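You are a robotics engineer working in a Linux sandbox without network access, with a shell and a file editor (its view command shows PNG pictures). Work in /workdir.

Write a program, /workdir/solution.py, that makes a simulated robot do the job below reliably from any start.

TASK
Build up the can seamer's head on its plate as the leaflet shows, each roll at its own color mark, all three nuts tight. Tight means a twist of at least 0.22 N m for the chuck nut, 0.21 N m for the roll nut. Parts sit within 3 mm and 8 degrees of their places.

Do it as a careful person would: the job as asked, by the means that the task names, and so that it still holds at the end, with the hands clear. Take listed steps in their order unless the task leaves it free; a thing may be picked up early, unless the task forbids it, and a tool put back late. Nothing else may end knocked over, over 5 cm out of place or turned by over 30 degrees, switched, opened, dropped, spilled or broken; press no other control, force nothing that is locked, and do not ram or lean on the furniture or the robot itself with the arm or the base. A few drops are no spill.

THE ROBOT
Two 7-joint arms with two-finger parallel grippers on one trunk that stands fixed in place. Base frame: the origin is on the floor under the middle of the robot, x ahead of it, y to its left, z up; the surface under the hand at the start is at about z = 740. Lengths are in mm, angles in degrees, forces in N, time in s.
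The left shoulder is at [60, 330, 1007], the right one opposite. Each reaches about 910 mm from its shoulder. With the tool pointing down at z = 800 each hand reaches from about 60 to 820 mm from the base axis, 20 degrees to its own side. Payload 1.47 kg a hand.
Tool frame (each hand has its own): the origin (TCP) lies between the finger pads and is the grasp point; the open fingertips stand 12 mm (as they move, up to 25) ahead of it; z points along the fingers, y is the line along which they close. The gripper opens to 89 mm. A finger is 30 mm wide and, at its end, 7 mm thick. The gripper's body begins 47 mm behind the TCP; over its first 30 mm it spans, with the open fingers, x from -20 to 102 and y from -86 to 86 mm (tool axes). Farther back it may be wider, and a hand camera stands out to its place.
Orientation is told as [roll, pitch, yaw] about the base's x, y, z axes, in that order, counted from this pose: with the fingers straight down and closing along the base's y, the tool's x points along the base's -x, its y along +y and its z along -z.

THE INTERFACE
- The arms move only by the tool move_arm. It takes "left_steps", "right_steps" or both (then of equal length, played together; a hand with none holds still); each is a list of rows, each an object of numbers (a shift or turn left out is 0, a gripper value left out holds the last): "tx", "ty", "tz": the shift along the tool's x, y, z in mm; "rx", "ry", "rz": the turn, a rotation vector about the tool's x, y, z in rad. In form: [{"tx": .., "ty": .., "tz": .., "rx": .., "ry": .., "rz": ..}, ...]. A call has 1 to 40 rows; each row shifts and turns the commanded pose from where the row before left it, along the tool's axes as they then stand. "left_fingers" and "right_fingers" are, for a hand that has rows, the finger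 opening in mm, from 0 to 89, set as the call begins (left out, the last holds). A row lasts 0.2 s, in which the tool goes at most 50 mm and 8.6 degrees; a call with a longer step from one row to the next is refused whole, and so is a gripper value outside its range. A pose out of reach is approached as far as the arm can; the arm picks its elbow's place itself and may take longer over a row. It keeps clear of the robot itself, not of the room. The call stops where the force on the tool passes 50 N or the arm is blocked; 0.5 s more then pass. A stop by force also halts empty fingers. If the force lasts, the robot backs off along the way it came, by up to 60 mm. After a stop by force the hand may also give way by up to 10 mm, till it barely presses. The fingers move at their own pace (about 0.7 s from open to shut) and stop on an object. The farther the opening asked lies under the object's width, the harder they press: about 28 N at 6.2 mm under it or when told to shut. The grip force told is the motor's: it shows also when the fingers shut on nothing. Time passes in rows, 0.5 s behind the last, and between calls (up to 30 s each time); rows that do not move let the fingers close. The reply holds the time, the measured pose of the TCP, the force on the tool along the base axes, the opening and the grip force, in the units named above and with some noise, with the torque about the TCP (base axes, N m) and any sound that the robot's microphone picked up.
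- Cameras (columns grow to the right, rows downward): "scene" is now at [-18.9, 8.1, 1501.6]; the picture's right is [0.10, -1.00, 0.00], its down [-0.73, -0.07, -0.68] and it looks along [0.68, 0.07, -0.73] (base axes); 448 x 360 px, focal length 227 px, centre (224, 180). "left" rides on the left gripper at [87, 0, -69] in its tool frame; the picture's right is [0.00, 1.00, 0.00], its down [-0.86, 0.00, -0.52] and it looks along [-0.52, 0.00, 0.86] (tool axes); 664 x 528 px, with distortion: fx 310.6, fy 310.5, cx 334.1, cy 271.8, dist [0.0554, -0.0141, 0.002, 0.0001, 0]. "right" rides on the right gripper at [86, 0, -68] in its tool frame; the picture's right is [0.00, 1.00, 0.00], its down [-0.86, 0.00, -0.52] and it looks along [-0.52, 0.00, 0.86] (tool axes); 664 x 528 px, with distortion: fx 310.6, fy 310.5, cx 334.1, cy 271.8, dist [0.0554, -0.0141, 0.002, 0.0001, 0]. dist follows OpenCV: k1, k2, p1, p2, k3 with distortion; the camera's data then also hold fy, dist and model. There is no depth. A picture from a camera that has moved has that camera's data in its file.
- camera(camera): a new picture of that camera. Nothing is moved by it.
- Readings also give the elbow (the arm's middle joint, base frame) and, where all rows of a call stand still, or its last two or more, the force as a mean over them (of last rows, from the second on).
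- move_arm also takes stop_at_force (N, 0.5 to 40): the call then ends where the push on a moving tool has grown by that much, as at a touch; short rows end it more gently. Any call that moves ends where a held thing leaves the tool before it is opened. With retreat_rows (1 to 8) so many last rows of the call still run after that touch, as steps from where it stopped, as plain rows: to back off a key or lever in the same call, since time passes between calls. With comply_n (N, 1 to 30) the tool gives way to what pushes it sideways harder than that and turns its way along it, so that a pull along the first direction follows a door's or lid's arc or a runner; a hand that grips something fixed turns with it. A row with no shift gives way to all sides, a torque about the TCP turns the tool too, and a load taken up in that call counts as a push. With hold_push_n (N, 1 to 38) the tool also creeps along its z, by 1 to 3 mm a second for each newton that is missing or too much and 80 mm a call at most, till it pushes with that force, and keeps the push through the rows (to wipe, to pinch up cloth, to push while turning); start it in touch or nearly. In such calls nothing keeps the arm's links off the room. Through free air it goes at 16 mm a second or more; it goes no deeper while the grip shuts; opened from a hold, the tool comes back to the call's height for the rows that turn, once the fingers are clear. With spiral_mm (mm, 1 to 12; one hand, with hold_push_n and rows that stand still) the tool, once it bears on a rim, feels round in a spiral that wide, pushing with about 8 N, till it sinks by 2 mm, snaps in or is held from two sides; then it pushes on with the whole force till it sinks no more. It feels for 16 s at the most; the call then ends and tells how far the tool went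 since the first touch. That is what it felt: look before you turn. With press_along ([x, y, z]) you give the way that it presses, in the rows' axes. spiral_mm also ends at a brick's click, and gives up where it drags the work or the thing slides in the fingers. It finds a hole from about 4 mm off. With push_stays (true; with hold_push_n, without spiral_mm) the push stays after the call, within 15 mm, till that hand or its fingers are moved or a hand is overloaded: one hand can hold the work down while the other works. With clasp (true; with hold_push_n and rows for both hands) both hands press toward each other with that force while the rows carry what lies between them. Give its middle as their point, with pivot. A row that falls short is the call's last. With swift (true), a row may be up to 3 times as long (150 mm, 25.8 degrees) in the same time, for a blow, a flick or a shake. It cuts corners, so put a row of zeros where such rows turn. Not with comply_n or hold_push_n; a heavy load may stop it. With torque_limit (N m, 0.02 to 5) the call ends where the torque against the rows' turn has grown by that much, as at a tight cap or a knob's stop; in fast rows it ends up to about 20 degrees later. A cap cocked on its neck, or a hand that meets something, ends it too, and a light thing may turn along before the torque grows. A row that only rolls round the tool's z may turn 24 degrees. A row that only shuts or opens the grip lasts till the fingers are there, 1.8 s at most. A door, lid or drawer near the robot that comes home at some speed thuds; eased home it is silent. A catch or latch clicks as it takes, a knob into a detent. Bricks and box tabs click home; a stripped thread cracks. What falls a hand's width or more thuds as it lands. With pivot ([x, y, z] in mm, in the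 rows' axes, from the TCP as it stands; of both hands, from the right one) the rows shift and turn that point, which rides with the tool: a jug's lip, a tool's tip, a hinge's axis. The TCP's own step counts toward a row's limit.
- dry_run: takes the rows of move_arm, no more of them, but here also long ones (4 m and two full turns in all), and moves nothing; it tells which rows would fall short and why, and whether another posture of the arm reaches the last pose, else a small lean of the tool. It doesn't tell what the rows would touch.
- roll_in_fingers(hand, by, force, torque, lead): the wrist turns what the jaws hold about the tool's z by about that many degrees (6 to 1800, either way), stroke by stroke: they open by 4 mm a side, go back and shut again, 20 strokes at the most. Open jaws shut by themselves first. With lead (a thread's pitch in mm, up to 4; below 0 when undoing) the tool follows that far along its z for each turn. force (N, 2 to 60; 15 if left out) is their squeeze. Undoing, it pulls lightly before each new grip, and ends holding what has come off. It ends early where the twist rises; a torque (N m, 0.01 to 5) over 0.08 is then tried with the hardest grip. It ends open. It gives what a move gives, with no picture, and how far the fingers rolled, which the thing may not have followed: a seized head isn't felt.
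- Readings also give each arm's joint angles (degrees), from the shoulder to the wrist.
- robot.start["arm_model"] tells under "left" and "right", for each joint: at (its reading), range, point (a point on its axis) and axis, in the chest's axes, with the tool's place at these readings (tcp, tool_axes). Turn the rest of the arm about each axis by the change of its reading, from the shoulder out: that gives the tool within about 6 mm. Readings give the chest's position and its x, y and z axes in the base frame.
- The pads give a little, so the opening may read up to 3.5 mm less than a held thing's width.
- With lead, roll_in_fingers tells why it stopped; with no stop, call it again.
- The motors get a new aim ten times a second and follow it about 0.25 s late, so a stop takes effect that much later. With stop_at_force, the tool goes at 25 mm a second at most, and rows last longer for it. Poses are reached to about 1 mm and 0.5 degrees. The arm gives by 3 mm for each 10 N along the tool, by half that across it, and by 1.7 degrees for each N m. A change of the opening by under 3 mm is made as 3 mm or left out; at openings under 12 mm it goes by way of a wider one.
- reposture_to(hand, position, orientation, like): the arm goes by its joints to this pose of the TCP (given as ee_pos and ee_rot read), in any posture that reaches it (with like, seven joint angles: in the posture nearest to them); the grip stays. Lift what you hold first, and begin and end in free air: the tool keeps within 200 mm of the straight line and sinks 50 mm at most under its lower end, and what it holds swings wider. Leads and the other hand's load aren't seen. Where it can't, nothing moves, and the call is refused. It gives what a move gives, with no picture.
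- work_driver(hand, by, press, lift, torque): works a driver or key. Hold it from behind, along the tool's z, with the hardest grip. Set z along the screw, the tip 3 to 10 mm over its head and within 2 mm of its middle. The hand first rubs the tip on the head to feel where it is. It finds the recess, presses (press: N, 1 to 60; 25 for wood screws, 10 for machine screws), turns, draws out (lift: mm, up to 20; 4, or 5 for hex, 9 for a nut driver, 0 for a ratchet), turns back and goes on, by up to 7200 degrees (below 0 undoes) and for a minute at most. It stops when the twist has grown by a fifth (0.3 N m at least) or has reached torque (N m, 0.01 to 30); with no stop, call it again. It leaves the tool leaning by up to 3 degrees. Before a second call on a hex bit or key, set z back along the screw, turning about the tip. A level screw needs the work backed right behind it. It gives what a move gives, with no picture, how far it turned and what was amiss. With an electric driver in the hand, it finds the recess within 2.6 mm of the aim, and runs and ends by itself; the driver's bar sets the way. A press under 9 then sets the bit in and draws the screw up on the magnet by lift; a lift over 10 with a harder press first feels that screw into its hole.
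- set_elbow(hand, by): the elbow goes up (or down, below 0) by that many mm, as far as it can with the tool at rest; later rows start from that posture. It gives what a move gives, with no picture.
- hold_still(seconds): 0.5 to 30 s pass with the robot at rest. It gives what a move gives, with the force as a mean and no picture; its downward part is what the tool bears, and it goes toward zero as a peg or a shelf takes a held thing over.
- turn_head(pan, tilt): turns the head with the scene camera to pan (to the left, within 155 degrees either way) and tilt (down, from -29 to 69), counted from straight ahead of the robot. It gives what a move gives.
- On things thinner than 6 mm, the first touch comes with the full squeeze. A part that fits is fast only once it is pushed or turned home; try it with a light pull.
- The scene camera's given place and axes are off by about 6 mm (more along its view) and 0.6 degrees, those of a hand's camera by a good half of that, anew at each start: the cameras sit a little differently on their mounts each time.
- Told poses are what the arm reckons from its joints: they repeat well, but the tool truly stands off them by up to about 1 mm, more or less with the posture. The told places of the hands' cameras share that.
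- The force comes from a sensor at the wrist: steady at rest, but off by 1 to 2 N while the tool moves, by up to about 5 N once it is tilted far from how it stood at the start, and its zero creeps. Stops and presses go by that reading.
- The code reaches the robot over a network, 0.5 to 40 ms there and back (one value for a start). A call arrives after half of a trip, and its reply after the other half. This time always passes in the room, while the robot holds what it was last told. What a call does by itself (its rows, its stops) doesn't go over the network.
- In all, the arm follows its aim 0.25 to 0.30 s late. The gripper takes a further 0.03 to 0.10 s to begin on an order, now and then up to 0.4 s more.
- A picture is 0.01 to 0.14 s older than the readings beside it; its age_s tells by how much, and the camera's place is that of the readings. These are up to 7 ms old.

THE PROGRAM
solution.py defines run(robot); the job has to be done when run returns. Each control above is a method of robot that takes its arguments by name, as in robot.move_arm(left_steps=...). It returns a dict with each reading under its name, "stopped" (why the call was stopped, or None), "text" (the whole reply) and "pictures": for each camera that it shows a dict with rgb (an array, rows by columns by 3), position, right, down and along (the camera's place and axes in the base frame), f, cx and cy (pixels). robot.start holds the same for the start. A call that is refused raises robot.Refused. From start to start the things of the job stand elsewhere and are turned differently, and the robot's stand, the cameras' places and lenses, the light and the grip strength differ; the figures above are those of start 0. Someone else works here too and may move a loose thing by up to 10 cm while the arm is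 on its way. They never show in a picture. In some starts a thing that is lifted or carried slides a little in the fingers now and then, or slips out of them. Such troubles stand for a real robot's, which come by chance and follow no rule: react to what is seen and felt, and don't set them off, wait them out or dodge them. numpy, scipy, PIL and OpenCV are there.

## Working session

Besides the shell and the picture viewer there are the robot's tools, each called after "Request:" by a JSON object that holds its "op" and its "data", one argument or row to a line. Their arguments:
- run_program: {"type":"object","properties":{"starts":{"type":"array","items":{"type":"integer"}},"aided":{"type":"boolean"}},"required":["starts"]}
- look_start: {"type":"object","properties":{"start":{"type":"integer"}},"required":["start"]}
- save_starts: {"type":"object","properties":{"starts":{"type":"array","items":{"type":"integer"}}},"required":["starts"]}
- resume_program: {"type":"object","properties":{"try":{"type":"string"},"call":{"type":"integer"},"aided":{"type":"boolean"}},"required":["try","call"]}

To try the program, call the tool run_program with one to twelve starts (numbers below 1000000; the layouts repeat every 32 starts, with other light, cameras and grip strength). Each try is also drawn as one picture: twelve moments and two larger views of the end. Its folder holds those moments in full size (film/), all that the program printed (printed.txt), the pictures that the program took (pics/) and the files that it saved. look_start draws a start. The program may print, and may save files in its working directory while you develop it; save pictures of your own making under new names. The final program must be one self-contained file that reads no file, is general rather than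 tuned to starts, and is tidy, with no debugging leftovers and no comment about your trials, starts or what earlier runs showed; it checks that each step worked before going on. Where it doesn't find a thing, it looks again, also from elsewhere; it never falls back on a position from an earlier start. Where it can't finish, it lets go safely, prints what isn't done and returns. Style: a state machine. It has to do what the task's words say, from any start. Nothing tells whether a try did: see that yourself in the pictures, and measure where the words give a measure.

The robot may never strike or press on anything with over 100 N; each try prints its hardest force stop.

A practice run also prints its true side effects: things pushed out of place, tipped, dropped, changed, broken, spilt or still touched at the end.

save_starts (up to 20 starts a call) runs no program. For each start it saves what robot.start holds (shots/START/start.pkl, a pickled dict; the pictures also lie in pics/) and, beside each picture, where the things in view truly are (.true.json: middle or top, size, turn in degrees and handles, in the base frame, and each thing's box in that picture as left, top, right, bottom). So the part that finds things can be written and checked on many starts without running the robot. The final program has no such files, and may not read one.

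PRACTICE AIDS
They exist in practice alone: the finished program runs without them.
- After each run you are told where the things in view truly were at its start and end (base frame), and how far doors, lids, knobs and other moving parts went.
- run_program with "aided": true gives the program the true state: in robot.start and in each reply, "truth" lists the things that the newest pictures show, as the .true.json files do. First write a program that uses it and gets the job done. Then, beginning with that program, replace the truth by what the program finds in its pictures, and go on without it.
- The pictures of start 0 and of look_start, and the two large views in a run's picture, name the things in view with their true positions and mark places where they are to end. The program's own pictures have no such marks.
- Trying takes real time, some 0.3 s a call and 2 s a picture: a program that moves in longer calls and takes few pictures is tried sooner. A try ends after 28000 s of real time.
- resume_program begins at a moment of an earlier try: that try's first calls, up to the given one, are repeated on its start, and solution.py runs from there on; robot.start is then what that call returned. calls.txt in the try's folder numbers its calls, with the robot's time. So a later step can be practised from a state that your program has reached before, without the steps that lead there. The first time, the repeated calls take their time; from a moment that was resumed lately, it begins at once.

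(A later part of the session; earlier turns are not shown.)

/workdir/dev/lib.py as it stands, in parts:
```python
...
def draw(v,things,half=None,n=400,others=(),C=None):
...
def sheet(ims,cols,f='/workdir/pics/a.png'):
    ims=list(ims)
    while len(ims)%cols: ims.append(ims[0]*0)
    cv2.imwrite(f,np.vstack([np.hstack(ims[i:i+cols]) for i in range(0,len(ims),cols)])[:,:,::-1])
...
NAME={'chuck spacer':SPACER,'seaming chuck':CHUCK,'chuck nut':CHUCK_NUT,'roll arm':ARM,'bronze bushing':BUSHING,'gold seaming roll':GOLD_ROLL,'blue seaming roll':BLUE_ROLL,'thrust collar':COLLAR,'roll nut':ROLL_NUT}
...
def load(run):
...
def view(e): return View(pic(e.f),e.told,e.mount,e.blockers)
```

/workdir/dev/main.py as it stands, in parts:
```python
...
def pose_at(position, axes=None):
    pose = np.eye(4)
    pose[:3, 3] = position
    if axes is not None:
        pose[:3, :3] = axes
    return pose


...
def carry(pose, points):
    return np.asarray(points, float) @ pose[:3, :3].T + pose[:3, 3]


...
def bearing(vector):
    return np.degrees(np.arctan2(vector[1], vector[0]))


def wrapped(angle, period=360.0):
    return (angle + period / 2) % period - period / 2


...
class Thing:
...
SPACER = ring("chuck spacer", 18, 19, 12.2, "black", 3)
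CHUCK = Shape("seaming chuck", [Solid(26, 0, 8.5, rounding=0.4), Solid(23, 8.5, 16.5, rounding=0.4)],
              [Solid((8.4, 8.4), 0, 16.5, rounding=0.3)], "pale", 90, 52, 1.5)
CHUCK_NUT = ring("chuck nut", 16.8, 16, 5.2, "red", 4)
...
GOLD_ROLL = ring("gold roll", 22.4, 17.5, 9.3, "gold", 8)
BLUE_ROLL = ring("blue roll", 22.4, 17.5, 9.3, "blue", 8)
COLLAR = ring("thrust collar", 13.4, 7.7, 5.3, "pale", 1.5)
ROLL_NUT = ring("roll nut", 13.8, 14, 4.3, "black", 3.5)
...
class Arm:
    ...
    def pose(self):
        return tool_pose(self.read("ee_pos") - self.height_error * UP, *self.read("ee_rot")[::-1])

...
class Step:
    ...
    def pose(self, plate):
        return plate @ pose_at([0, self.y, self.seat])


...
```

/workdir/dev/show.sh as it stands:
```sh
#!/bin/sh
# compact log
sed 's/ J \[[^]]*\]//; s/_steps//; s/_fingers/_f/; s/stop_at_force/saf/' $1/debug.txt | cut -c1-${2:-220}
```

```bash
cd /workdir; dev/show.sh runs/011_start3 230 | sed -n '/^FIT roll nut/,$p' | grep -v -E 'glide|set_f<(see_post|let_go)' | head -36;  echo; dev/show.sh runs/011_start0 330 | sed -n '/^FIT chuck nut/,$p' | grep -v -E 'set_f<(see_post|let_go)' | head -40
```

```text
FIT roll nut #239 t682
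  held #241 sup 0.73 [-0.5   0.19 -0.  ] [0. 0. 0.]
  plate sup 0.77 [-0.04 -0.46]
    #243 t691 feel_to<descend l {'left': 11, 'saf': 8} [640.1, 117.7, 865.7] [-0.3, -0.1, 160.2] w 27.3 F [-0.4, 0.0, 0.2] T [0.02, -0.08, 0.01] stopped in row 11 (left hand): TOUCH 
CHECK roll nut #244 t692
  plate sup 0.76 [ 0.03 -0.38]
  post #247 sup 0.64 [-0.    0.22  7.4 ]
TIGHTEN roll nut #247 t695
    #249 t698 feel_to<tighten l {'left': 6, 'saf': 8} [640.2, 117.6, 864.3] [0.1, 0.1, 159.7] w 39.9 F [-0.3, -0.1, -0.2] T [0.02, -0.07, -0.01]  
    #250 t760 tighten<run l {'by': 1800, 'force': 15, 'torque': 0.3, 'lead': 1.25} [640.2, 118.2, 861.0] [-0.4, -0.1, -20.7] w 41.7 F [-0.2, -0.2, 0.0] T [0.03, -0.05, -0.01]  {'fingers rolled': 1080.0, 'strokes': 7}
CHECK roll nut #250 t760
  plate sup 0.70 [-0.18 -0.06]
  post #254 sup 0.70 [0.14 0.07 3.79]
TIGHTEN roll nut #254 t773
    #256 t781 feel_to<tighten l {'left': 7, 'saf': 8} [640.2, 118.2, 860.5] [0.2, 0.0, 160.1] w 39.6 F [-0.6, -0.1, 0.2] T [0.02, -0.11, -0.01]  
    #257 t844 tighten<run l {'by': 1800, 'force': 15, 'torque': 0.3, 'lead': 1.25} [640.3, 118.0, 857.7] [0.4, -0.4, -19.8] w 41.7 F [-0.5, -0.2, 0.1] T [0.03, -0.11, -0.03]  {'fingers rolled': 1080.0, 'strokes': 7}
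CHECK roll nut #257 t844
  plate sup 0.70 [-0.03  0.08]
  post #260 sup 0.72 [ 0.04 -0.04 -0.2 ]
TIGHTEN roll nut #260 t847
    #262 t855 feel_to<tighten l {'left': 9, 'saf': 8} [640.6, 117.9, 856.8] [-0.2, -0.3, 159.9] w 39.3 F [-0.2, -0.3, 0.1] T [0.06, -0.07, -0.02]  
    #263 t867 tighten<run l {'by': 1800, 'force': 15, 'torque': 0.3, 'lead': 1.25} [640.5, 117.5, 856.9] [0.2, -0.1, 147.1] w 41.7 F [-0.4, -0.3, 0.4] T [0.05, -0.09, -0.02] the twist at the wrist rose to the torque asked for {'fi
    #264 t868 try_twist<_tw l {'left': 3} [640.5, 117.5, 856.9] [0.2, -0.1, 147.1] w 41.7 F [-0.4, -0.5, 0.3] T [0.08, -0.09, -0.02]  
    #265 t870 set_f<try_twist l {'left': 1, 'left_fingers': 0.0} [640.5, 117.5, 857.0] [0.2, -0.1, 147.1] w 27.3 F [-1.0, 0.2, 0.7] T [0.04, -0.15, -0.02]  
    #266 t871 try_twist<_tw l {'left': 20, 'torque_limit': 0.3} [640.5, 117.3, 856.7] [0.2, -0.1, 146.9] w 27.3 F [0.4, -0.6, 0.1] T [0.06, -0.06, -0.06] stopped in row 3 (left hand): the torque grew by the amount asked; the comma
    #267 t872 set_f<try_twist l {'left': 1, 'left_fingers': 39.6} [640.4, 117.3, 856.7] [0.2, -0.1, 146.9] w 39.6 F [-0.3, -0.4, 0.2] T [0.06, -0.06, -0.02]  
  twist 0.040
CHECK roll nut #267 t872
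  plate sup 0.67 [-0.06 -0.19]
  post #270 sup 0.75 [-0.17 -0.06  0.52]
TIGHTEN roll nut #270 t875
    #272 t879 feel_to<tighten l {'left': 8, 'saf': 8} [640.2, 117.9, 858.0] [0.0, 0.1, 160.0] w 39.6 F [-0.1, -0.4, 0.3] T [0.08, -0.05, -0.01]  
    #273 t891 tighten<run l {'by': 1800, 'force': 15, 'torque': 0.3, 'lead': 1.25} [640.0, 117.7, 858.0] [-0.1, 0.1, 143.9] w 41.7 F [-0.3, -0.3, 0.1] T [0.05, -0.08, -0.02] the twist at the wrist rose to the torque asked for {'fi
    #274 t892 try_twist<_tw l {'left': 3} [640.0, 117.8, 858.0] [-0.1, 0.1, 143.9] w 41.7 F [-0.3, -0.2, 0.3] T [0.03, -0.08, -0.02]  
    #275 t893 set_f<try_twist l {'left': 1, 'left_fingers': 0.0} [640.0, 117.7, 858.0] [-0.1, 0.1, 143.9] w 27.6 F [-0.6, -0.1, 0.5] T [0.02, -0.13, -0.03]  
    #276 t894 try_twist<_tw l {'left': 20, 'torque_limit': 0.3} [639.9, 117.8, 858.0] [-0.1, 0.1, 141.8] w 27.6 F [-0.9, 0.0, 0.6] T [0.04, -0.01, -0.1] stopped in row 4 (left hand): the torque grew by the amount asked; the comman

FIT chuck nut #90 t232
    #91 t236 glide<travel r {'right': 15} [639.5, 10.6, 883.8] [0.3, -0.2, -149.8] w 33.2 F [-0.1, -0.2, -0.7] T [0.01, 0.0, -0.01]  
  TILTED [('chuck nut', [640.0, 11.0, 863.0], 180)]
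  held #92 sup 0.69 [-0.68  0.01  0.  ] [0. 0. 0.]
  plate sup 0.71 [ 0.3  -0.17]
    #93 t238 glide<fit r {'right': 10} [640.7, 10.5, 872.2] [0.3, -0.2, -149.8] w 32.9 F [-0.2, 0.1, -0.6] T [-0.04, -0.02, 0.0]  
    #94 t242 feel_to<descend r {'right': 13, 'saf': 8} [640.2, 10.1, 848.8] [0.3, -0.2, -149.8] w 32.9 F [-0.9, -0.5, 1.7] T [0.02, -0.02, -0.01]  
CHECK chuck nut #95 t243
    #96 t244 glide<rise r {'right': 6} [640.5, 10.4, 881.3] [0.3, -0.2, -149.8] w 40.0 F [0.0, -0.2, -0.2] T [0.01, 0.02, 0.0]  
  TILTED [('chuck nut', [641.0, 10.0, 828.0], 180)]
  plate sup 0.69 [ 0.17 -0.24]
  post #98 sup 0.68 [-0.03  0.01 -0.63]
TIGHTEN chuck nut #98 t246
    #99 t247 glide<travel r {'right': 5, 'right_f': 45.6} [639.5, 10.3, 881.5] [-0.2, 0.0, -149.8] w 45.0 F [0.0, -0.1, -0.3] T [0.01, 0.01, -0.02]  
    #100 t250 feel_to<tighten r {'right': 12, 'saf': 8} [639.7, 10.1, 847.6] [-0.2, 0.0, -149.8] w 45.0 F [-0.1, 0.1, -0.3] T [-0.02, -0.01, 0.0]  
    #101 t316 tighten<run r {'by': 1800, 'force': 15, 'torque': 0.3, 'lead': 1.5} [639.7, 9.9, 846.9] [-0.1, -0.1, 40.2] w 49.9 F [-0.2, 0.3, -0.4] T [-0.04, -0.02, -0.01]  {'fingers rolled': 1070.0, 'strokes': 7}
CHECK chuck nut #101 t316
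    #102 t318 glide<rise r {'right': 6} [639.7, 9.7, 880.9] [-0.1, -0.1, 40.2] w 49.9 F [0.2, 0.0, -0.4] T [-0.01, 0.04, 0.0]  
  TILTED [('chuck nut', [640.0, 9.0, 828.0], 180)]
  plate sup 0.68 [-0.09 -0.08]
  post #104 sup 0.71 [-0.02 -0.18 -0.9 ]
TIGHTEN chuck nut #104 t319
    #105 t325 glide<travel r {'right': 26, 'right_f': 45.6} [639.3, 10.0, 880.9] [0.1, -0.3, -149.4] w 45.3 F [-0.2, -0.1, -0.4] T [0.01, -0.01, -0.01]  
    #106 t328 feel_to<tighten r {'right': 12, 'saf': 8} [639.4, 10.3, 847.5] [0.1, -0.3, -149.4] w 45.3 F [-0.1, -0.1, -0.2] T [0.0, 0.0, 0.0]  
    #107 t393 tighten<run r {'by': 1800, 'force': 15, 'torque': 0.3, 'lead': 1.5} [640.1, 9.2, 846.4] [0.0, -0.8, 39.4] w 50.8 F [0.1, -0.1, -0.4] T [0.01, 0.02, -0.02]  {'fingers rolled': 1070.0, 'strokes': 7}
CHECK chuck nut #107 t393
    #108 t394 glide<rise r {'right': 6} [640.1, 8.9, 881.1] [0.0, -0.8, 39.4] w 50.8 F [-0.2, 0.0, -0.5] T [-0.01, -0.01, -0.02]  
  TILTED [('chuck nut', [640.0, 9.0, 828.0], 180)]
  plate sup 0.66 [-0.16  0.04]
  post #110 sup 0.74 [ 0.36 -0.3   0.16]
TIGHTEN chuck nut #110 t396
    #111 t402 glide<travel r {'right': 26, 'right_f': 45.6} [640.0, 9.3, 881.0] [0.0, -0.2, -149.5] w 45.6 F [0.0, -0.2, -0.4] T [0.03, 0.02, -0.01]  
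    #112 t404 feel_to<tighten r {'right': 11, 'saf': 8} [640.3, 9.5, 848.4] [0.0, -0.2, -149.6] w 45.6 F [0.1, -0.2, 0.0] T [0.02, 0.01, -0.02]  
    #113 t469 tighten<run r {'by': 1800, 'force': 15, 'torque': 0.3, 'lead': 1.5} [640.5, 9.9, 849.4] [0.2, 0.2, 40.4] w 49.9 F [0.3, -0.5, -0.4] T [0.06, 0.06, 0.0]  {'fingers rolled': 1070.0, 'strokes': 7}
CHECK chuck nut #113 t469
    #114 t471 glide<rise r {'right': 6} [640.8, 9.7, 880.6] [0.2, 0.2, 40.4] w 49.9 F [0.0, -0.1, -0.4] T [0.02, 0.01, -0.01]  
  TILTED [('chuck nut', [641.0, 10.0, 828.0], 180)]
  plate sup 0.65 [ 0.02 -0.15]
  post #116 sup 0.76 [ 0.23 -0.06  0.59]
TIGHTEN chuck nut #116 t472
```

```bash
cd /workdir; dev/show.sh runs/011_start0 260 | sed -n '/^FIT seaming/,/^FIT chuck nut/p' | cut -c1-260 | head -44; dev/show.sh runs/011_start7 230 | grep -B7 -A9 'missed'; dev/show.sh runs/011_start4 300 | grep -B4 '!! Hind'
cd dev; python3 - <<'E'
from lib import *
ims=[]
for run,ns in (('011_start0',(92,98)),('011_start3',(84,)),('011_start7',(80,))):
    R,F=load(run)
    for e in F:
        if e.n in ns and e.kind in('held','post'):
            v=view(e); C=carry(e.things[0].pose,[0,0,8]); ims.append(draw(v,[Thing(COLLAR,pose_at([0,0,0]))],half=28,C=C,n=440))
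R,F=load('011_start0')
for e in F:
    if e.kind=='parts' and e.n>68:
        for t in e.things:
            if t.shape is CHUCK_NUT and np.linalg.norm(t.pose[:3,3]-e.told[:3,3])<200: print(e.n); ims.append(draw(view(e),[Thing(COLLAR,pose_at([0,0,0]))],half=28,C=carry(t.pose,[0,0,8]),n=440))
sheet(ims,3)
E
```

```text
FIT seaming chuck #62 t152
    #63 t156 glide<travel r {'right': 15} [640.8, 10.5, 881.5] [0.2, 0.1, 177.8] w 52.1 F [-0.1, -0.2, -2.3] T [0.03, -0.02, -0.01]  
  held #64 sup 0.51 [-0.31 -0.    0.  ] [-0.  -0.  -0.1]
  plate sup 0.81 [ 0.1  -0.14]
    #65 t158 glide<fit r {'right': 10} [641.9, 10.3, 867.1] [0.3, -0.4, 177.3] w 52.1 F [-0.1, -0.1, -2.3] T [0.0, 0.0, 0.0]  
    #66 t163 feel_to<descend r {'right': 22, 'saf': 8} [640.8, 10.6, 837.7] [0.3, -0.5, 177.3] w 52.1 F [-1.9, -0.1, -2.7] T [-0.03, -0.02, -0.03] stopped in row 20 (right hand): TOUCH 
    #67 t181 press_down<lower r {'right': 3, 'hold_push_n': 12, 'spiral_mm': 3} [639.5, 10.7, 824.6] [0.9, 1.2, 173.7] w 51.5 F [-4.1, -3.8, 9.1] T [-0.22, 0.06, -0.11]  {'the right tool went since the first touch': [-1.6, 0.4, -1.5]}
    #68 t182 feel_to<descend r {'right': 1, 'saf': 8} [639.5, 10.7, 824.6] [0.9, 1.2, 173.7] w 51.5 F [-4.1, -3.7, 9.0] T [-0.22, 0.06, -0.1]  
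    #69 t183 set_f<let_go r {'right': 1, 'right_fingers': 59.0} [639.8, 10.7, 824.7] [1.0, 1.2, 173.7] w 59.2 F [-0.3, 0.3, -0.2] T [-0.04, -0.04, -0.01]  
CHECK seaming chuck #69 t183
    #70 t185 glide<rise r {'right': 7} [638.0, 12.2, 873.5] [1.1, 0.7, 174.2] w 59.2 F [-0.4, 0.2, -0.3] T [-0.04, -0.05, -0.02]  
  !! Hindered the arm fell short
RECOVER seaming chuck #70 t185
    #71 t187 glide<rise r {'right': 5} [638.0, 12.2, 881.6] [1.1, 0.7, 174.2] w 59.2 F [-0.3, 0.0, -0.2] T [-0.02, -0.04, 0.0]  
    #72 t188 set_f<recover r {'right': 1, 'right_fingers': 89.0} [638.0, 12.0, 881.2] [0.9, 0.6, 174.2] w 88.7 F [-0.2, 0.4, 0.0] T [-0.07, -0.03, 0.0]  
CHECK seaming chuck #72 t188
    #73 t188 set_f<see_post r {'right': 1, 'right_fingers': 89.0} [638.0, 12.0, 881.2] [0.9, 0.6, 174.2] w 88.7 F [-0.2, 0.3, -0.1] T [-0.05, -0.02, -0.01]  
  plate sup 0.76 [ 0.07 -0.26]
  post #74 sup 0.71 [-0.13  0.46  0.59]
CHOOSE chuck nut #74 t188
  grip left chuck nut [ 457.73 -158.64  740.  ] cost 0 [130.   0.   0.] True
APPROACH chuck nut #74 t188
    #75 t193 glide<travel r {'right': 17, 'right_f': 89.0} [590.0, -410.9, 997.9] [-0.1, -0.2, 134.8] w 88.7 F [-0.3, 0.2, -0.2] T [-0.04, -0.03, 0.0]  
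    #76 t199 glide<travel l {'left': 27, 'left_f': 89.0} [457.9, -158.1, 835.6] [0.0, -0.1, 130.0] w 88.7 F [-0.2, -0.4, -0.2] T [0.05, -0.03, -0.01]  
  seen #77 [('chuck nut', 458, -159, 740, 0.85)]
PICK chuck nut #77 t199
    #78 t202 glide<pick l {'left': 5, 'left_f': 47.6} [458.0, -158.9, 835.7] [0.0, -0.1, 130.0] w 48.0 F [0.1, -0.3, -0.3] T [0.04, 0.01, 0.0]  
    #79 t206 feel_to<pick l {'left': 17, 'saf': 8} [457.8, -158.6, 767.6] [0.0, -0.1, 130.0] w 48.0 F [-0.1, -0.2, -0.3] T [0.03, -0.02, 0.0]  
    #80 t207 set_f<pick l {'left': 1, 'left_fingers': 0.0} [457.8, -158.6, 767.5] [0.0, -0.1, 130.0] w 33.5 F [0.0, -0.3, -0.2] T [0.05, -0.01, 0.0]  
    #81 t209 glide<rise l {'left': 10} [457.5, -159.1, 883.3] [0.0, -0.1, 130.0] w 0.0 F [0.1, 0.0, -0.3] T [-0.01, 0.02, -0.01] stopped in row 10 (left hand): the held thing left the tool; the commanded pose is now the measured one {'heard': 'thud'}
  !! Dropped the chuck nut slipped out
RECOVER chuck nut #81 t209
    #82 t210 set_f<recover l {'left': 1, 'left_fingers': 89.0} [457.6, -159.0, 883.0] [0.0, -0.1, 130.0] w 88.7 F [0.2, -0.1, -0.3] T [0.0, 0.03, 0.0]  
  TILTED [('chuck nut', [328.0, -220.0, 748.0], 180)]
  seen #83 [('chuck nut', 326, -220, 740, 0.81)]
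CHOOSE chuck nut #83 t210
  grip right chuck nut [ 326.46 -219.78  740.  ] cost 11 [-160.    0.    0.] True
APPROACH chuck nut #83 t210
    #84 t218 glide<travel l {'left': 22, 'left_f': 89.0} [589.9, 430.7, 999.7] [0.1, 0.2, -168.7] w 88.7 F [0.3, -0.2, -0.2] T [0.02, 0.05, -0.01]  
    #85 t222 glide<travel r {'right': 19, 'right_f': 89.0} [326.4, -219.6, 836.0] [-0.2, 0.1, -160.1] w 88.7 F [-0.2, 0.0, 0.1] T [-0.01, -0.03, -0.01]  
  TILTED [('chuck nut', [328.0, -220.0, 748.0], 180)]
  seen #86 [('chuck nut', 328, -220, 740, 0.8)]
PICK chuck nut #86 t222
    #87 t224 glide<pick r {'right': 5, 'right_f': 47.6} [327.6, -220.3, 835.9] [-0.2, 0.1, -160.1] w 47.1 F [-0.2, 0.0, -0.3] T [-0.01, -0.01, 0.0]  
    #139 t451 glide<travel r {'right': 21, 'right_f': 89.0} [545.0, -340.0, 838.3] [0.1, 5.1, 180.0] w 88.4 F [0.4, -0.8, 0.0] T [0.12, 0.06, 0.02]  
  seen #140 [('bushing', 545, -340, 740, 0.81), ('roll nut', 646, -310, 740, 0.81)]
PICK bushing #140 t451
    #141 t453 glide<pick r {'right': 5, 'right_f': 32.0} [544.9, -340.0, 838.2] [0.1, 5.1, 180.0] w 32.5 F [0.1, -0.7, 0.0] T [0.11, 0.02, 0.02]  
    #142 t457 feel_to<pick r {'right': 17, 'saf': 8} [545.6, -339.8, 773.5] [0.1, 5.1, 180.0] w 32.5 F [0.2, -0.8, 0.1] T [0.13, 0.03, 0.02]  
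    #143 t458 set_f<pick r {'right': 1, 'right_fingers': 0.0} [545.5, -339.8, 773.4] [0.1, 5.1, 180.0] w 0.0 F [0.2, -0.7, -0.1] T [0.12, 0.02, 0.02]  
    #144 t459 set_f<pick r {'right': 1, 'right_fingers': 32.0} [545.5, -339.8, 773.4] [0.1, 5.1, 180.0] w 32.0 F [0.3, -0.9, 0.2] T [0.14, 0.04, 0.02]  
  !! Hindered the fingers missed the bushing
RECOVER bushing #144 t459
    #145 t461 glide<rise r {'right': 10} [546.0, -340.1, 882.7] [0.0, 5.1, 180.0] w 32.0 F [0.3, -1.0, 0.1] T [0.15, 0.05, 0.01]  
    #146 t462 set_f<recover r {'right': 1, 'right_fingers': 89.0} [546.0, -340.0, 882.6] [0.1, 5.1, 180.0] w 88.8 F [0.0, -0.8, 0.1] T [0.12, 0.0, 0.01]  
  seen #147 [('bushing', 468, -369, 740, 0.82), ('roll nut', 646, -310, 740, 0.81), ('gold roll', 648, -178, 740, 0.77)]
CHOOSE bushing #147 t462
  grip right bushing [ 467.82 -368.94  740.  ] cost 7 [170.   5.   0.] True
APPROACH bushing #147 t462
    #148 t468 glide<travel r {'right': 12, 'right_f': 89.0} [467.5, -368.7, 838.6] [0.0, 4.9, 170.0] w 88.8 F [0.3, -0.6, 0.1] T [0.1, 0.05, 0.01]  
  seen #149 [('bushing', 469, -369, 740, 0.85)]
    #384 t1294 tighten<run l {'by': 1800, 'force': 15, 'torque': 0.3, 'lead': 1.25} [639.7, 167.6, 856.7] [0.5, -0.8, -15.7] w 41.6 F [0.2, 0.6, 0.2] T [-0.07, 0.03, -0.01]  {'fingers rolled': 1080.0, 'strokes': 7}
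CHECK roll nut #384 t1294
    #385 t1302 glide<rise l {'left': 40} [639.8, 168.0, 876.0] [0.5, -0.7, -76.9] w 41.6 F [-0.2, 0.5, 0.2] T [-0.06, -0.04, -0.01]  
    #386 t1305 glide<rise l {'left': 11} [639.8, 167.9, 880.5] [0.6, -0.7, -15.6] w 41.6 F [0.2, 0.6, 0.2] T [-0.08, 0.04, -0.01]  
  !! Hindered the arm fell short
77
86
```

View /workdir/pics/a.png

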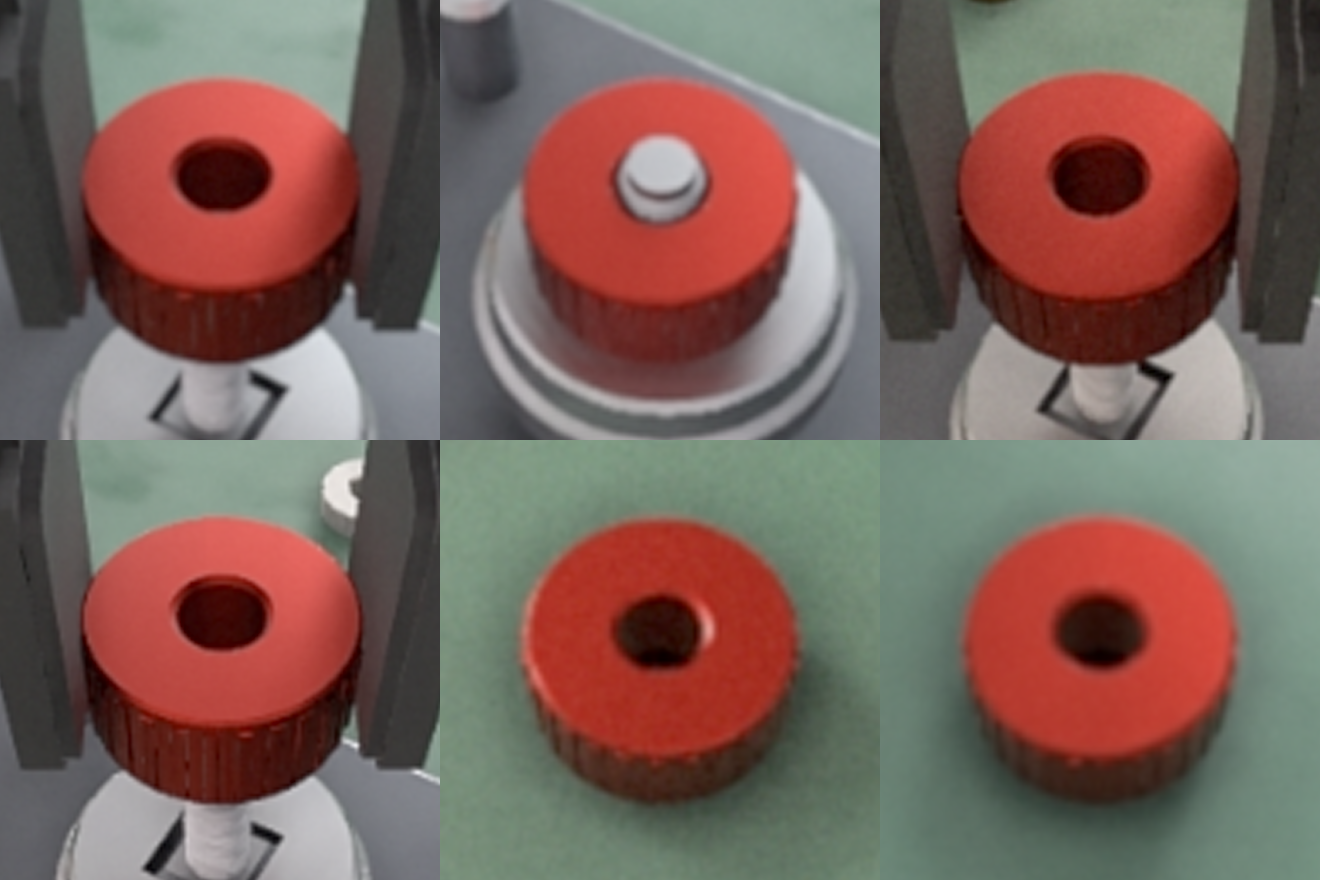

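```bash
cd /workdir; python3 - <<'E'
import pickle,numpy as np
R,F=pickle.load(open('runs/011_start0/rec.pkl','rb'))
for i in range(65,71):
    n,k,o=R[i]; st=k.get('right_steps'); print(i+1,n,{a:b for a,b in k.items() if 'steps' not in a},len(st),np.round([sum(r[c] for r in st) for c in ('tx','ty','tz','rx','ry','rz')],3))
    print('   ',[l for l in o['text'].split('\n') if not l.startswith(('left','chest','head','right_joint','right_elbow','right joints','right_grasp'))])
E
for s in 0 3 4 5 7; do echo == $s; dev/show.sh runs/011_start$s 400 | grep -E '^FIT|press_down|descend|  post' | awk '/^FIT/{printf "\n%s %s:",$2,$3} /descend/{printf " D(%s %s)",$12,($0~/TOUCH/)?"T":"-"} /press_down/{printf " P"} /  post/{if(c++<99)printf " v%s",$NF}' | cut -c1-110; done 2>&1 | head -75
```

```text
66 move_arm {'stop_at_force': 8} 22 [ 0.208 -0.178 42.499  0.     0.     0.   ]
    ['clock: 162.9', 'right_ee_pos: [640.8, 10.6, 837.7]', 'right_ee_rot: [0.3, -0.5, 177.3]', 'right_wrist_force: [-1.9, -0.1, -2.7]', 'right_wrist_torque: [-0.03, -0.02, -0.03]', 'right_gripper_width: 52.1', "stopped in row 20 (right hand): the force on the tool changed by as much as was asked; the commanded pose now lies on the row's line, as far along as the tool got"]
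67 move_arm {'hold_push_n': 12, 'press_along': [0.008726535498373933, -0.005235764461960767, 0.999948215833547], 'spiral_mm': 3} 3 [0. 0. 0. 0. 0. 0.]
    ['clock: 180.8', 'right_ee_pos: [639.5, 10.7, 824.6]', 'right_ee_rot: [0.9, 1.2, 173.7]', 'right_wrist_force: [-4.1, -3.8, 9.1]', 'right_mean force: [-0.8, -0.72, 5.11]', 'right_wrist_torque: [-0.22, 0.06, -0.11]', 'right_gripper_width: 51.5', 'the right tool went since the first touch: [-1.6, 0.4, -1.5]']
68 move_arm {'stop_at_force': 8} 1 [-0.    -0.     0.001  0.     0.     0.   ]
    ['clock: 181.6', 'right_ee_pos: [639.5, 10.7, 824.6]', 'right_ee_rot: [0.9, 1.2, 173.7]', 'right_wrist_force: [-4.1, -3.7, 9.0]', 'right_mean force: [-4.07, -3.8, 9.04]', 'right_wrist_torque: [-0.22, 0.06, -0.1]', 'right_gripper_width: 51.5']
69 move_arm {'right_fingers': 59.0} 1 [0. 0. 0. 0. 0. 0.]
    ['clock: 183.0', 'right_ee_pos: [639.8, 10.7, 824.7]', 'right_ee_rot: [1.0, 1.2, 173.7]', 'right_wrist_force: [-0.3, 0.3, -0.2]', 'right_mean force: [-0.36, 0.24, -0.33]', 'right_wrist_torque: [-0.04, -0.04, -0.01]', 'right_gripper_width: 59.2']
70 move_arm {} 7 [  1.192   0.894 -56.893   0.      0.      0.   ]
    ['clock: 185.0', 'right_ee_pos: [638.0, 12.2, 873.5]', 'right_ee_rot: [1.1, 0.7, 174.2]', 'right_wrist_force: [-0.4, 0.2, -0.3]', 'right_mean force: [-0.35, 0.21, -0.16]', 'right_wrist_torque: [-0.04, -0.05, -0.02]', 'right_gripper_width: 59.2']
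71 move_arm {} 5 [ 0.097  0.152 -7.94   0.     0.     0.   ]
    ['clock: 186.6', 'right_ee_pos: [638.0, 12.2, 881.6]', 'right_ee_rot: [1.1, 0.7, 174.2]', 'right_wrist_force: [-0.3, 0.0, -0.2]', 'right_mean force: [-0.37, 0.05, -0.22]', 'right_wrist_torque: [-0.02, -0.04, 0.0]', 'right_gripper_width: 59.2']
== 0

chuck spacer: D([0.3, -) v0.06]
seaming chuck: D([0.3, T) P D([0.9, -) v0.59]
chuck nut: D([0.3, -) v-0.63] v] v0.16] v0.59] v-0.66] v-0.62] v0.58] v0.15] v0.06] v-0.62] v-0.81] v-0.48] v-
== 3

chuck spacer: D([0.3, T) P D([0.1, -) v0.57]
seaming chuck: D([-0.2, T) P D([-0.2, -) v0.65]
chuck nut: D([0.0, T) v9.47] v4.43] v-0.01] v0.35]
roll arm: D([-0.2, -) v0.92]
roll arm: D([0.2, -) v0.68]
bushing #151: D([-0.3, -) v-0.28]
bushing #165: D([-0.1, -) v-0.56]
gold roll: D([-0.2, -) v0.75]
blue roll: D([-0.3, -) v0.56]
thrust collar: D([0.2, -) v-0.82]
thrust collar: D([0.1, -) v-0.84]
roll nut: D([-0.3, T) v] v3.79] v] v0.52] v0.86] v0.91] v0.47] v1.01] v0.76] v] v1.08] v0.76] v] v0.78] v0.96]
== 4

chuck spacer: D([-0.2, -) v-0.56]
seaming chuck: D([0.1, -) v-0.36]
chuck nut: D([0.0, T) v8.75] v4.28] v-0.05] v-0.01] v-0.16] v-0.12] v-0.03] v-0.12] v-0.47] v] v-0.23] v-0.54]
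roll arm: D([0.1, -) v0.86]
roll arm: D([0.0, T) P P D([0.2, T) P P D([0.2, -) P D([0.4, -) v0.31]
bushing #268: D([0.2, -) v0.73]
bushing #283: D([0.1, -) v-0.64]
gold roll: D([-0.1, -) v0.41]
blue roll: D([-0.3, -) v-0.16]
thrust collar: D([-0.2, -) v-0.83]
thrust collar: D([0.1, T) v-0.06]
roll nut: D([0.3, T) v7.02] v2.91] v-0.76] v0.32] v-0.04] v0.31] v0.28] v0.04] v-0.28] v] v] v-0.49] v-0.88] v
== 5

chuck spacer: D([0.0, T) v0.17]
seaming chuck: D([0.0, T) P D([-0.4, -) v0.31]
chuck nut: D([0.2, T) v8.84] v4.22] v-0.21] v0.03] v] v0.43] v0.53]
roll arm: D([0.2, -) v0.85]
roll arm: D([0.1, -) v0.65]
bushing #172: D([-0.3, -) v-0.05]
bushing #187: D([0.2, -) v-0.12]
gold roll: D([-0.3, -) v0.14]
blue roll: D([-0.3, -) v-1.58]
thrust collar: D([-0.2, T) P D([0.4, -) v1.84]
thrust collar: D([0.1, -) v0.38]
roll nut: D([0.3, T) P D([0.1, T) v7.51] v3.99] v-0.19] v] v-0.03] v-0.13] v0.03] v0.07] v0.29] v0.36] v2.02] 
== 7

chuck spacer: D([-0.2, -) v-0.44]
seaming chuck: D([0.0, T) P D([0.1, -) v]
chuck nut: D([0.4, T) v9.24] v4.82] v] v0.37]
roll arm: D([0.1, -) v0.55]
roll arm: D([-0.1, -) v0.48]
bushing #153: D([-0.1, -) v-0.17]
bushing #168: D([-0.6, -) v]
gold roll: D([0.0, -) v]
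blue roll: D([-0.1, -) v0.56]
thrust collar: D([0.0, -) v-0.37]
thrust collar: D([0.0, T) v-0.86]
roll nut: D([-0.5, T) v7.55] v3.48] v] v0.67] v0.66] v0.91] v] v0.98] v0.97] v0.33] v0.04] v0.19] v] v-0.51] v
```

```bash
cd /workdir/dev; cat > t20.py <<'E'
from lib import *
TN={v.name:k for k,v in NAME.items()}
for run in sys.argv[1:]:
    R,F=load(run); print(run)
    for e in F:
        if e.kind!='held': continue
        fit,p0=e.things; tool=e.blockers[0][0].pose; c=carry(p0.pose,[0,0,p0.shape.height/2]); cf=carry(fit.pose,[0,0,p0.shape.height/2])
        ts=[t for t in e.reply.get('truth') or [] if t['name']==TN[p0.shape.name]]
        if not ts: continue
        t=min(ts,key=lambda t:np.linalg.norm(t['centre']-c)); d=(t['centre']-c)@tool[:3,:3]; df=(t['centre']-cf)@tool[:3,:3]
        dy=wrapped(t['yaw']+90-bearing(fit.pose[:,0]),90) if p0.shape.period else 0; dy0=wrapped(t['yaw']+90-bearing(p0.pose[:,0]),90) if p0.shape.period else 0
        if np.abs(d).max()>1.5 or np.abs(df).max()>1.5 or p0.shape.period or t['tilt']>1: print('  ',e.n,e.side[0],p0.shape.name,'truth-prior',d.round(1),'truth-fit',df.round(1),'tilt',t['tilt'],'yaw %.1f %.1f'%(dy0,dy))
E
python3 t20.py 010_start1 010_start2 011_start0 011_start3 011_start4 011_start5 011_start7; cd ..; dev/show.sh runs/011_start4 330 | sed -n '/held #247/,/^CHECK/p'
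```

```text
010_start1
   49 l chuck spacer truth-prior [ 0.2 -0.4  0.3] truth-fit [-0.6 -0.2  2. ] tilt 0 yaw 0.0 0.0
   64 r seaming chuck truth-prior [ 0.6  0.4 -0.4] truth-fit [ 0.4  0.5 -0.2] tilt 0 yaw -1.0 -0.1
   115 l roll arm truth-prior [ 0.2 -0.3 -0.6] truth-fit [-0.5 -0.2  0.1] tilt 0 yaw -0.1 0.0
   129 l roll arm truth-prior [-0.4 -0.1 -0.2] truth-fit [-0.9  0.1  0.5] tilt 0 yaw -0.3 -0.4
   143 l bushing truth-prior [ 0.4 -0.3  0. ] truth-fit [-1.  -0.3  2. ] tilt 0 yaw 0.0 0.0
   160 r bushing truth-prior [ 0.2  0.5 -0.1] truth-fit [-1.7  0.7  1.9] tilt 0 yaw 0.0 0.0
   219 l blue roll truth-prior [0.6 0.3 1. ] truth-fit [-0.9  0.3  1.8] tilt 0 yaw 0.0 0.0
   247 l blue roll truth-prior [-1.2 -0.5  2.2] truth-fit [-1.1 -0.5  2. ] tilt 0 yaw 0.0 0.0
   263 l thrust collar truth-prior [ 0.1 -0.   0.3] truth-fit [-3.1 -0.   4.3] tilt 0 yaw 0.0 0.0
010_start2
   63 l seaming chuck truth-prior [-0.3  0.9 -0.3] truth-fit [-0.5  0.9  0.1] tilt 0 yaw 1.1 0.5
   116 l roll arm truth-prior [1.1 0.8 0.3] truth-fit [-0.7  0.8  1.3] tilt 0 yaw -0.0 0.1
011_start0
   49 l chuck spacer truth-prior [ 1.4 -0.1  0.5] truth-fit [ 1.8 -0.   0.5] tilt 0 yaw 0.0 0.0
   64 r seaming chuck truth-prior [ 0.6  0.4 -0.4] truth-fit [ 0.9  0.4 -0.4] tilt 0 yaw 0.9 0.8
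   92 r chuck nut truth-prior [ 0.3 -0.2  0.1] truth-fit [ 1.  -0.3  0.1] tilt 180 yaw 0.0 0.0
011_start3
   67 l seaming chuck truth-prior [ 0.   0.  -0.1] truth-fit [ 0.4  0.  -0.1] tilt 0 yaw 1.9 3.3
   123 l roll arm truth-prior [-0.1  0.8 -0. ] truth-fit [-0.2  0.5 -0. ] tilt 0 yaw 0.0 0.0
   138 r roll arm truth-prior [-0.3  0.1  0.1] truth-fit [-0.6  0.2  0.1] tilt 0 yaw 0.3 0.2
011_start4
   63 l seaming chuck truth-prior [-0.5  0.3 -0.6] truth-fit [-0.   0.4 -0.6] tilt 0 yaw 1.0 0.7
   232 l roll arm truth-prior [-0.3  0.5  4.9] truth-fit [-1.1  0.7  0.9] tilt 0 yaw 0.1 0.4
   247 r roll arm truth-prior [ 0.6 -0.4  0.6] truth-fit [-0.  -0.4  0.6] tilt 0 yaw 0.2 0.1
011_start5
   62 r seaming chuck truth-prior [-0.4 -0.1 -0.5] truth-fit [-0.1 -0.1 -0.5] tilt 0 yaw -1.0 -3.5
   146 l roll arm truth-prior [0.3 0.1 0.1] truth-fit [0.1 0.3 0.1] tilt 0 yaw -0.2 -0.1
   160 l roll arm truth-prior [-0.1  0.4  0.6] truth-fit [-0.1  0.7  0.6] tilt 0 yaw -0.1 -0.1
011_start7
   64 r seaming chuck truth-prior [ 0.1  0.3 -0.7] truth-fit [ 0.7  0.5 -0.7] tilt 0 yaw -1.0 -0.8
   117 l roll arm truth-prior [ 0.1 -0.  -0.4] truth-fit [ 0.3 -0.2 -0.4] tilt 0 yaw 0.2 0.2
   132 r roll arm truth-prior [-0.3 -0.4 -0.1] truth-fit [-0.  -0.2 -0.1] tilt 0 yaw 0.1 0.3
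  held #247 sup 0.69 [0.67 0.05 0.  ] [-0.    0.   -0.06]
  plate sup 0.68 [ 0.1 -0.3]
    #248 t849 glide<fit r {'right': 13} [640.2, 51.5, 854.7] [0.0, 0.3, -90.2] w 9.9 F [0.2, 0.3, -3.6] T [-0.05, 0.05, -0.01]  
    #249 t853 feel_to<descend r {'right': 16, 'saf': 8} [640.5, 51.6, 832.2] [0.0, 0.3, -90.2] w 9.9 F [-0.1, 0.2, -2.4] T [-0.05, 0.02, -0.01] stopped in row 16 (right hand): TOUCH 
    #250 t859 press_down<lower r {'right': 3, 'hold_push_n': 12, 'spiral_mm': 3} [639.4, 51.2, 831.6] [0.3, 1.0, -90.4] w 9.9 F [-0.4, 0.4, -1.7] T [-0.01, 0.04, -0.01] stopped in row 3 (right hand): it sank and bears again, or is held from two sides; the commanded pose is now the measured one {'the right tool went since the fir
    #251 t862 press_down<lower r {'right': 12, 'hold_push_n': 10, 'comply_n': 3} [640.1, 51.7, 830.7] [0.4, 1.1, -90.5] w 9.9 F [-1.9, 0.4, 5.7] T [-0.1, 0.13, 0.0]  
    #252 t863 feel_to<descend r {'right': 4, 'saf': 8} [640.0, 51.5, 830.6] [0.2, 0.9, -90.5] w 9.9 F [0.7, 0.5, -2.3] T [0.0, 0.06, -0.03] stopped in row 4 (right hand): TOUCH 
    #253 t869 press_down<lower r {'right': 3, 'hold_push_n': 12, 'spiral_mm': 3} [640.5, 52.7, 830.2] [-0.2, 0.3, -89.4] w 9.9 F [0.0, 0.0, -1.5] T [-0.02, 0.02, -0.01] stopped in row 3 (right hand): it sank and bears again, or is held from two sides; the commanded pose is now the measured one {'the right tool went since the fir
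    #254 t872 press_down<lower r {'right': 12, 'hold_push_n': 10, 'comply_n': 3} [640.6, 53.0, 829.3] [0.1, 0.6, -89.9] w 9.9 F [-2.6, -1.2, 6.4] T [-0.02, 0.06, -0.04]  
    #255 t873 feel_to<descend r {'right': 3, 'saf': 8} [640.6, 53.1, 828.9] [0.2, 0.6, -89.8] w 9.9 F [-5.3, -3.0, 12.2] T [-0.09, 0.16, -0.01]  
    #256 t886 press_down<lower r {'right': 3, 'hold_push_n': 12, 'spiral_mm': 3} [639.2, 53.3, 827.1] [0.4, 1.5, -89.7] w 9.9 F [1.5, 0.8, -2.0] T [0.02, 0.03, 0.01] stopped in row 3 (right hand): it sank and bears again, or is held from two sides; the commanded pose is now the measured one {'the right tool went since the first 
    #257 t887 feel_to<descend r {'right': 2, 'saf': 8} [639.2, 53.3, 827.1] [0.4, 1.5, -89.7] w 9.9 F [-1.0, -0.7, 2.2] T [-0.05, 0.08, 0.01]  
    #258 t888 set_f<let_go r {'right': 1, 'right_fingers': 17.0} [639.3, 53.3, 827.2] [0.4, 1.5, -89.8] w 16.5 F [0.1, 0.1, -0.3] T [-0.02, 0.01, 0.0]  
CHECK roll arm #258 t888
```

```bash
cd /workdir/dev; python3 - <<'E'
from lib import *
ims=[]
for run,n in (('011_start3',67),('011_start5',62),('011_start7',64)):
    R,F=load(run)
    for e in F:
        if e.n==n and e.kind=='held': ims.append(draw(view(e),[e.things[0]],half=33,n=440,C=carry(e.things[0].pose,[0,0,10])))
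for run,sh in (('011_start3',SPACER),('011_start3',COLLAR),('011_start3',ROLL_NUT)):
    R,F=load(run); e=[e for e in F if e.kind=='held' and e.things[0].shape is sh][0]; ims.append(draw(view(e),[e.things[0]],half=sh.girth*.7,n=440,C=carry(e.things[0].pose,[0,0,sh.height/2])))
# low-angle looks at chuck and rolls
best={}
for run in ('011_start3','011_start4','011_start5','011_start7','011_start0'):
    R,F=load(run)
    for e in F:
        if e.kind=='parts':
            for t in e.things:
                d=e.told[:3,3]-t.middle if hasattr(t,'middle') else e.told[:3,3]-t.pose[:3,3]; r=np.linalg.norm(d); q=np.hypot(*d[:2])/r/r
                if t.shape in(CHUCK,GOLD_ROLL,BLUE_ROLL) and q>best.get(t.shape,(0,))[0]: best[t.shape]=(q,e,t)
for q,e,t in best.values(): ims.append(draw(view(e),[Thing(COLLAR,pose_at([0,0,0]))],half=33,n=440,C=carry(t.pose,[0,0,8])))
sheet(ims,3)
E
```

```text
(no output)
```

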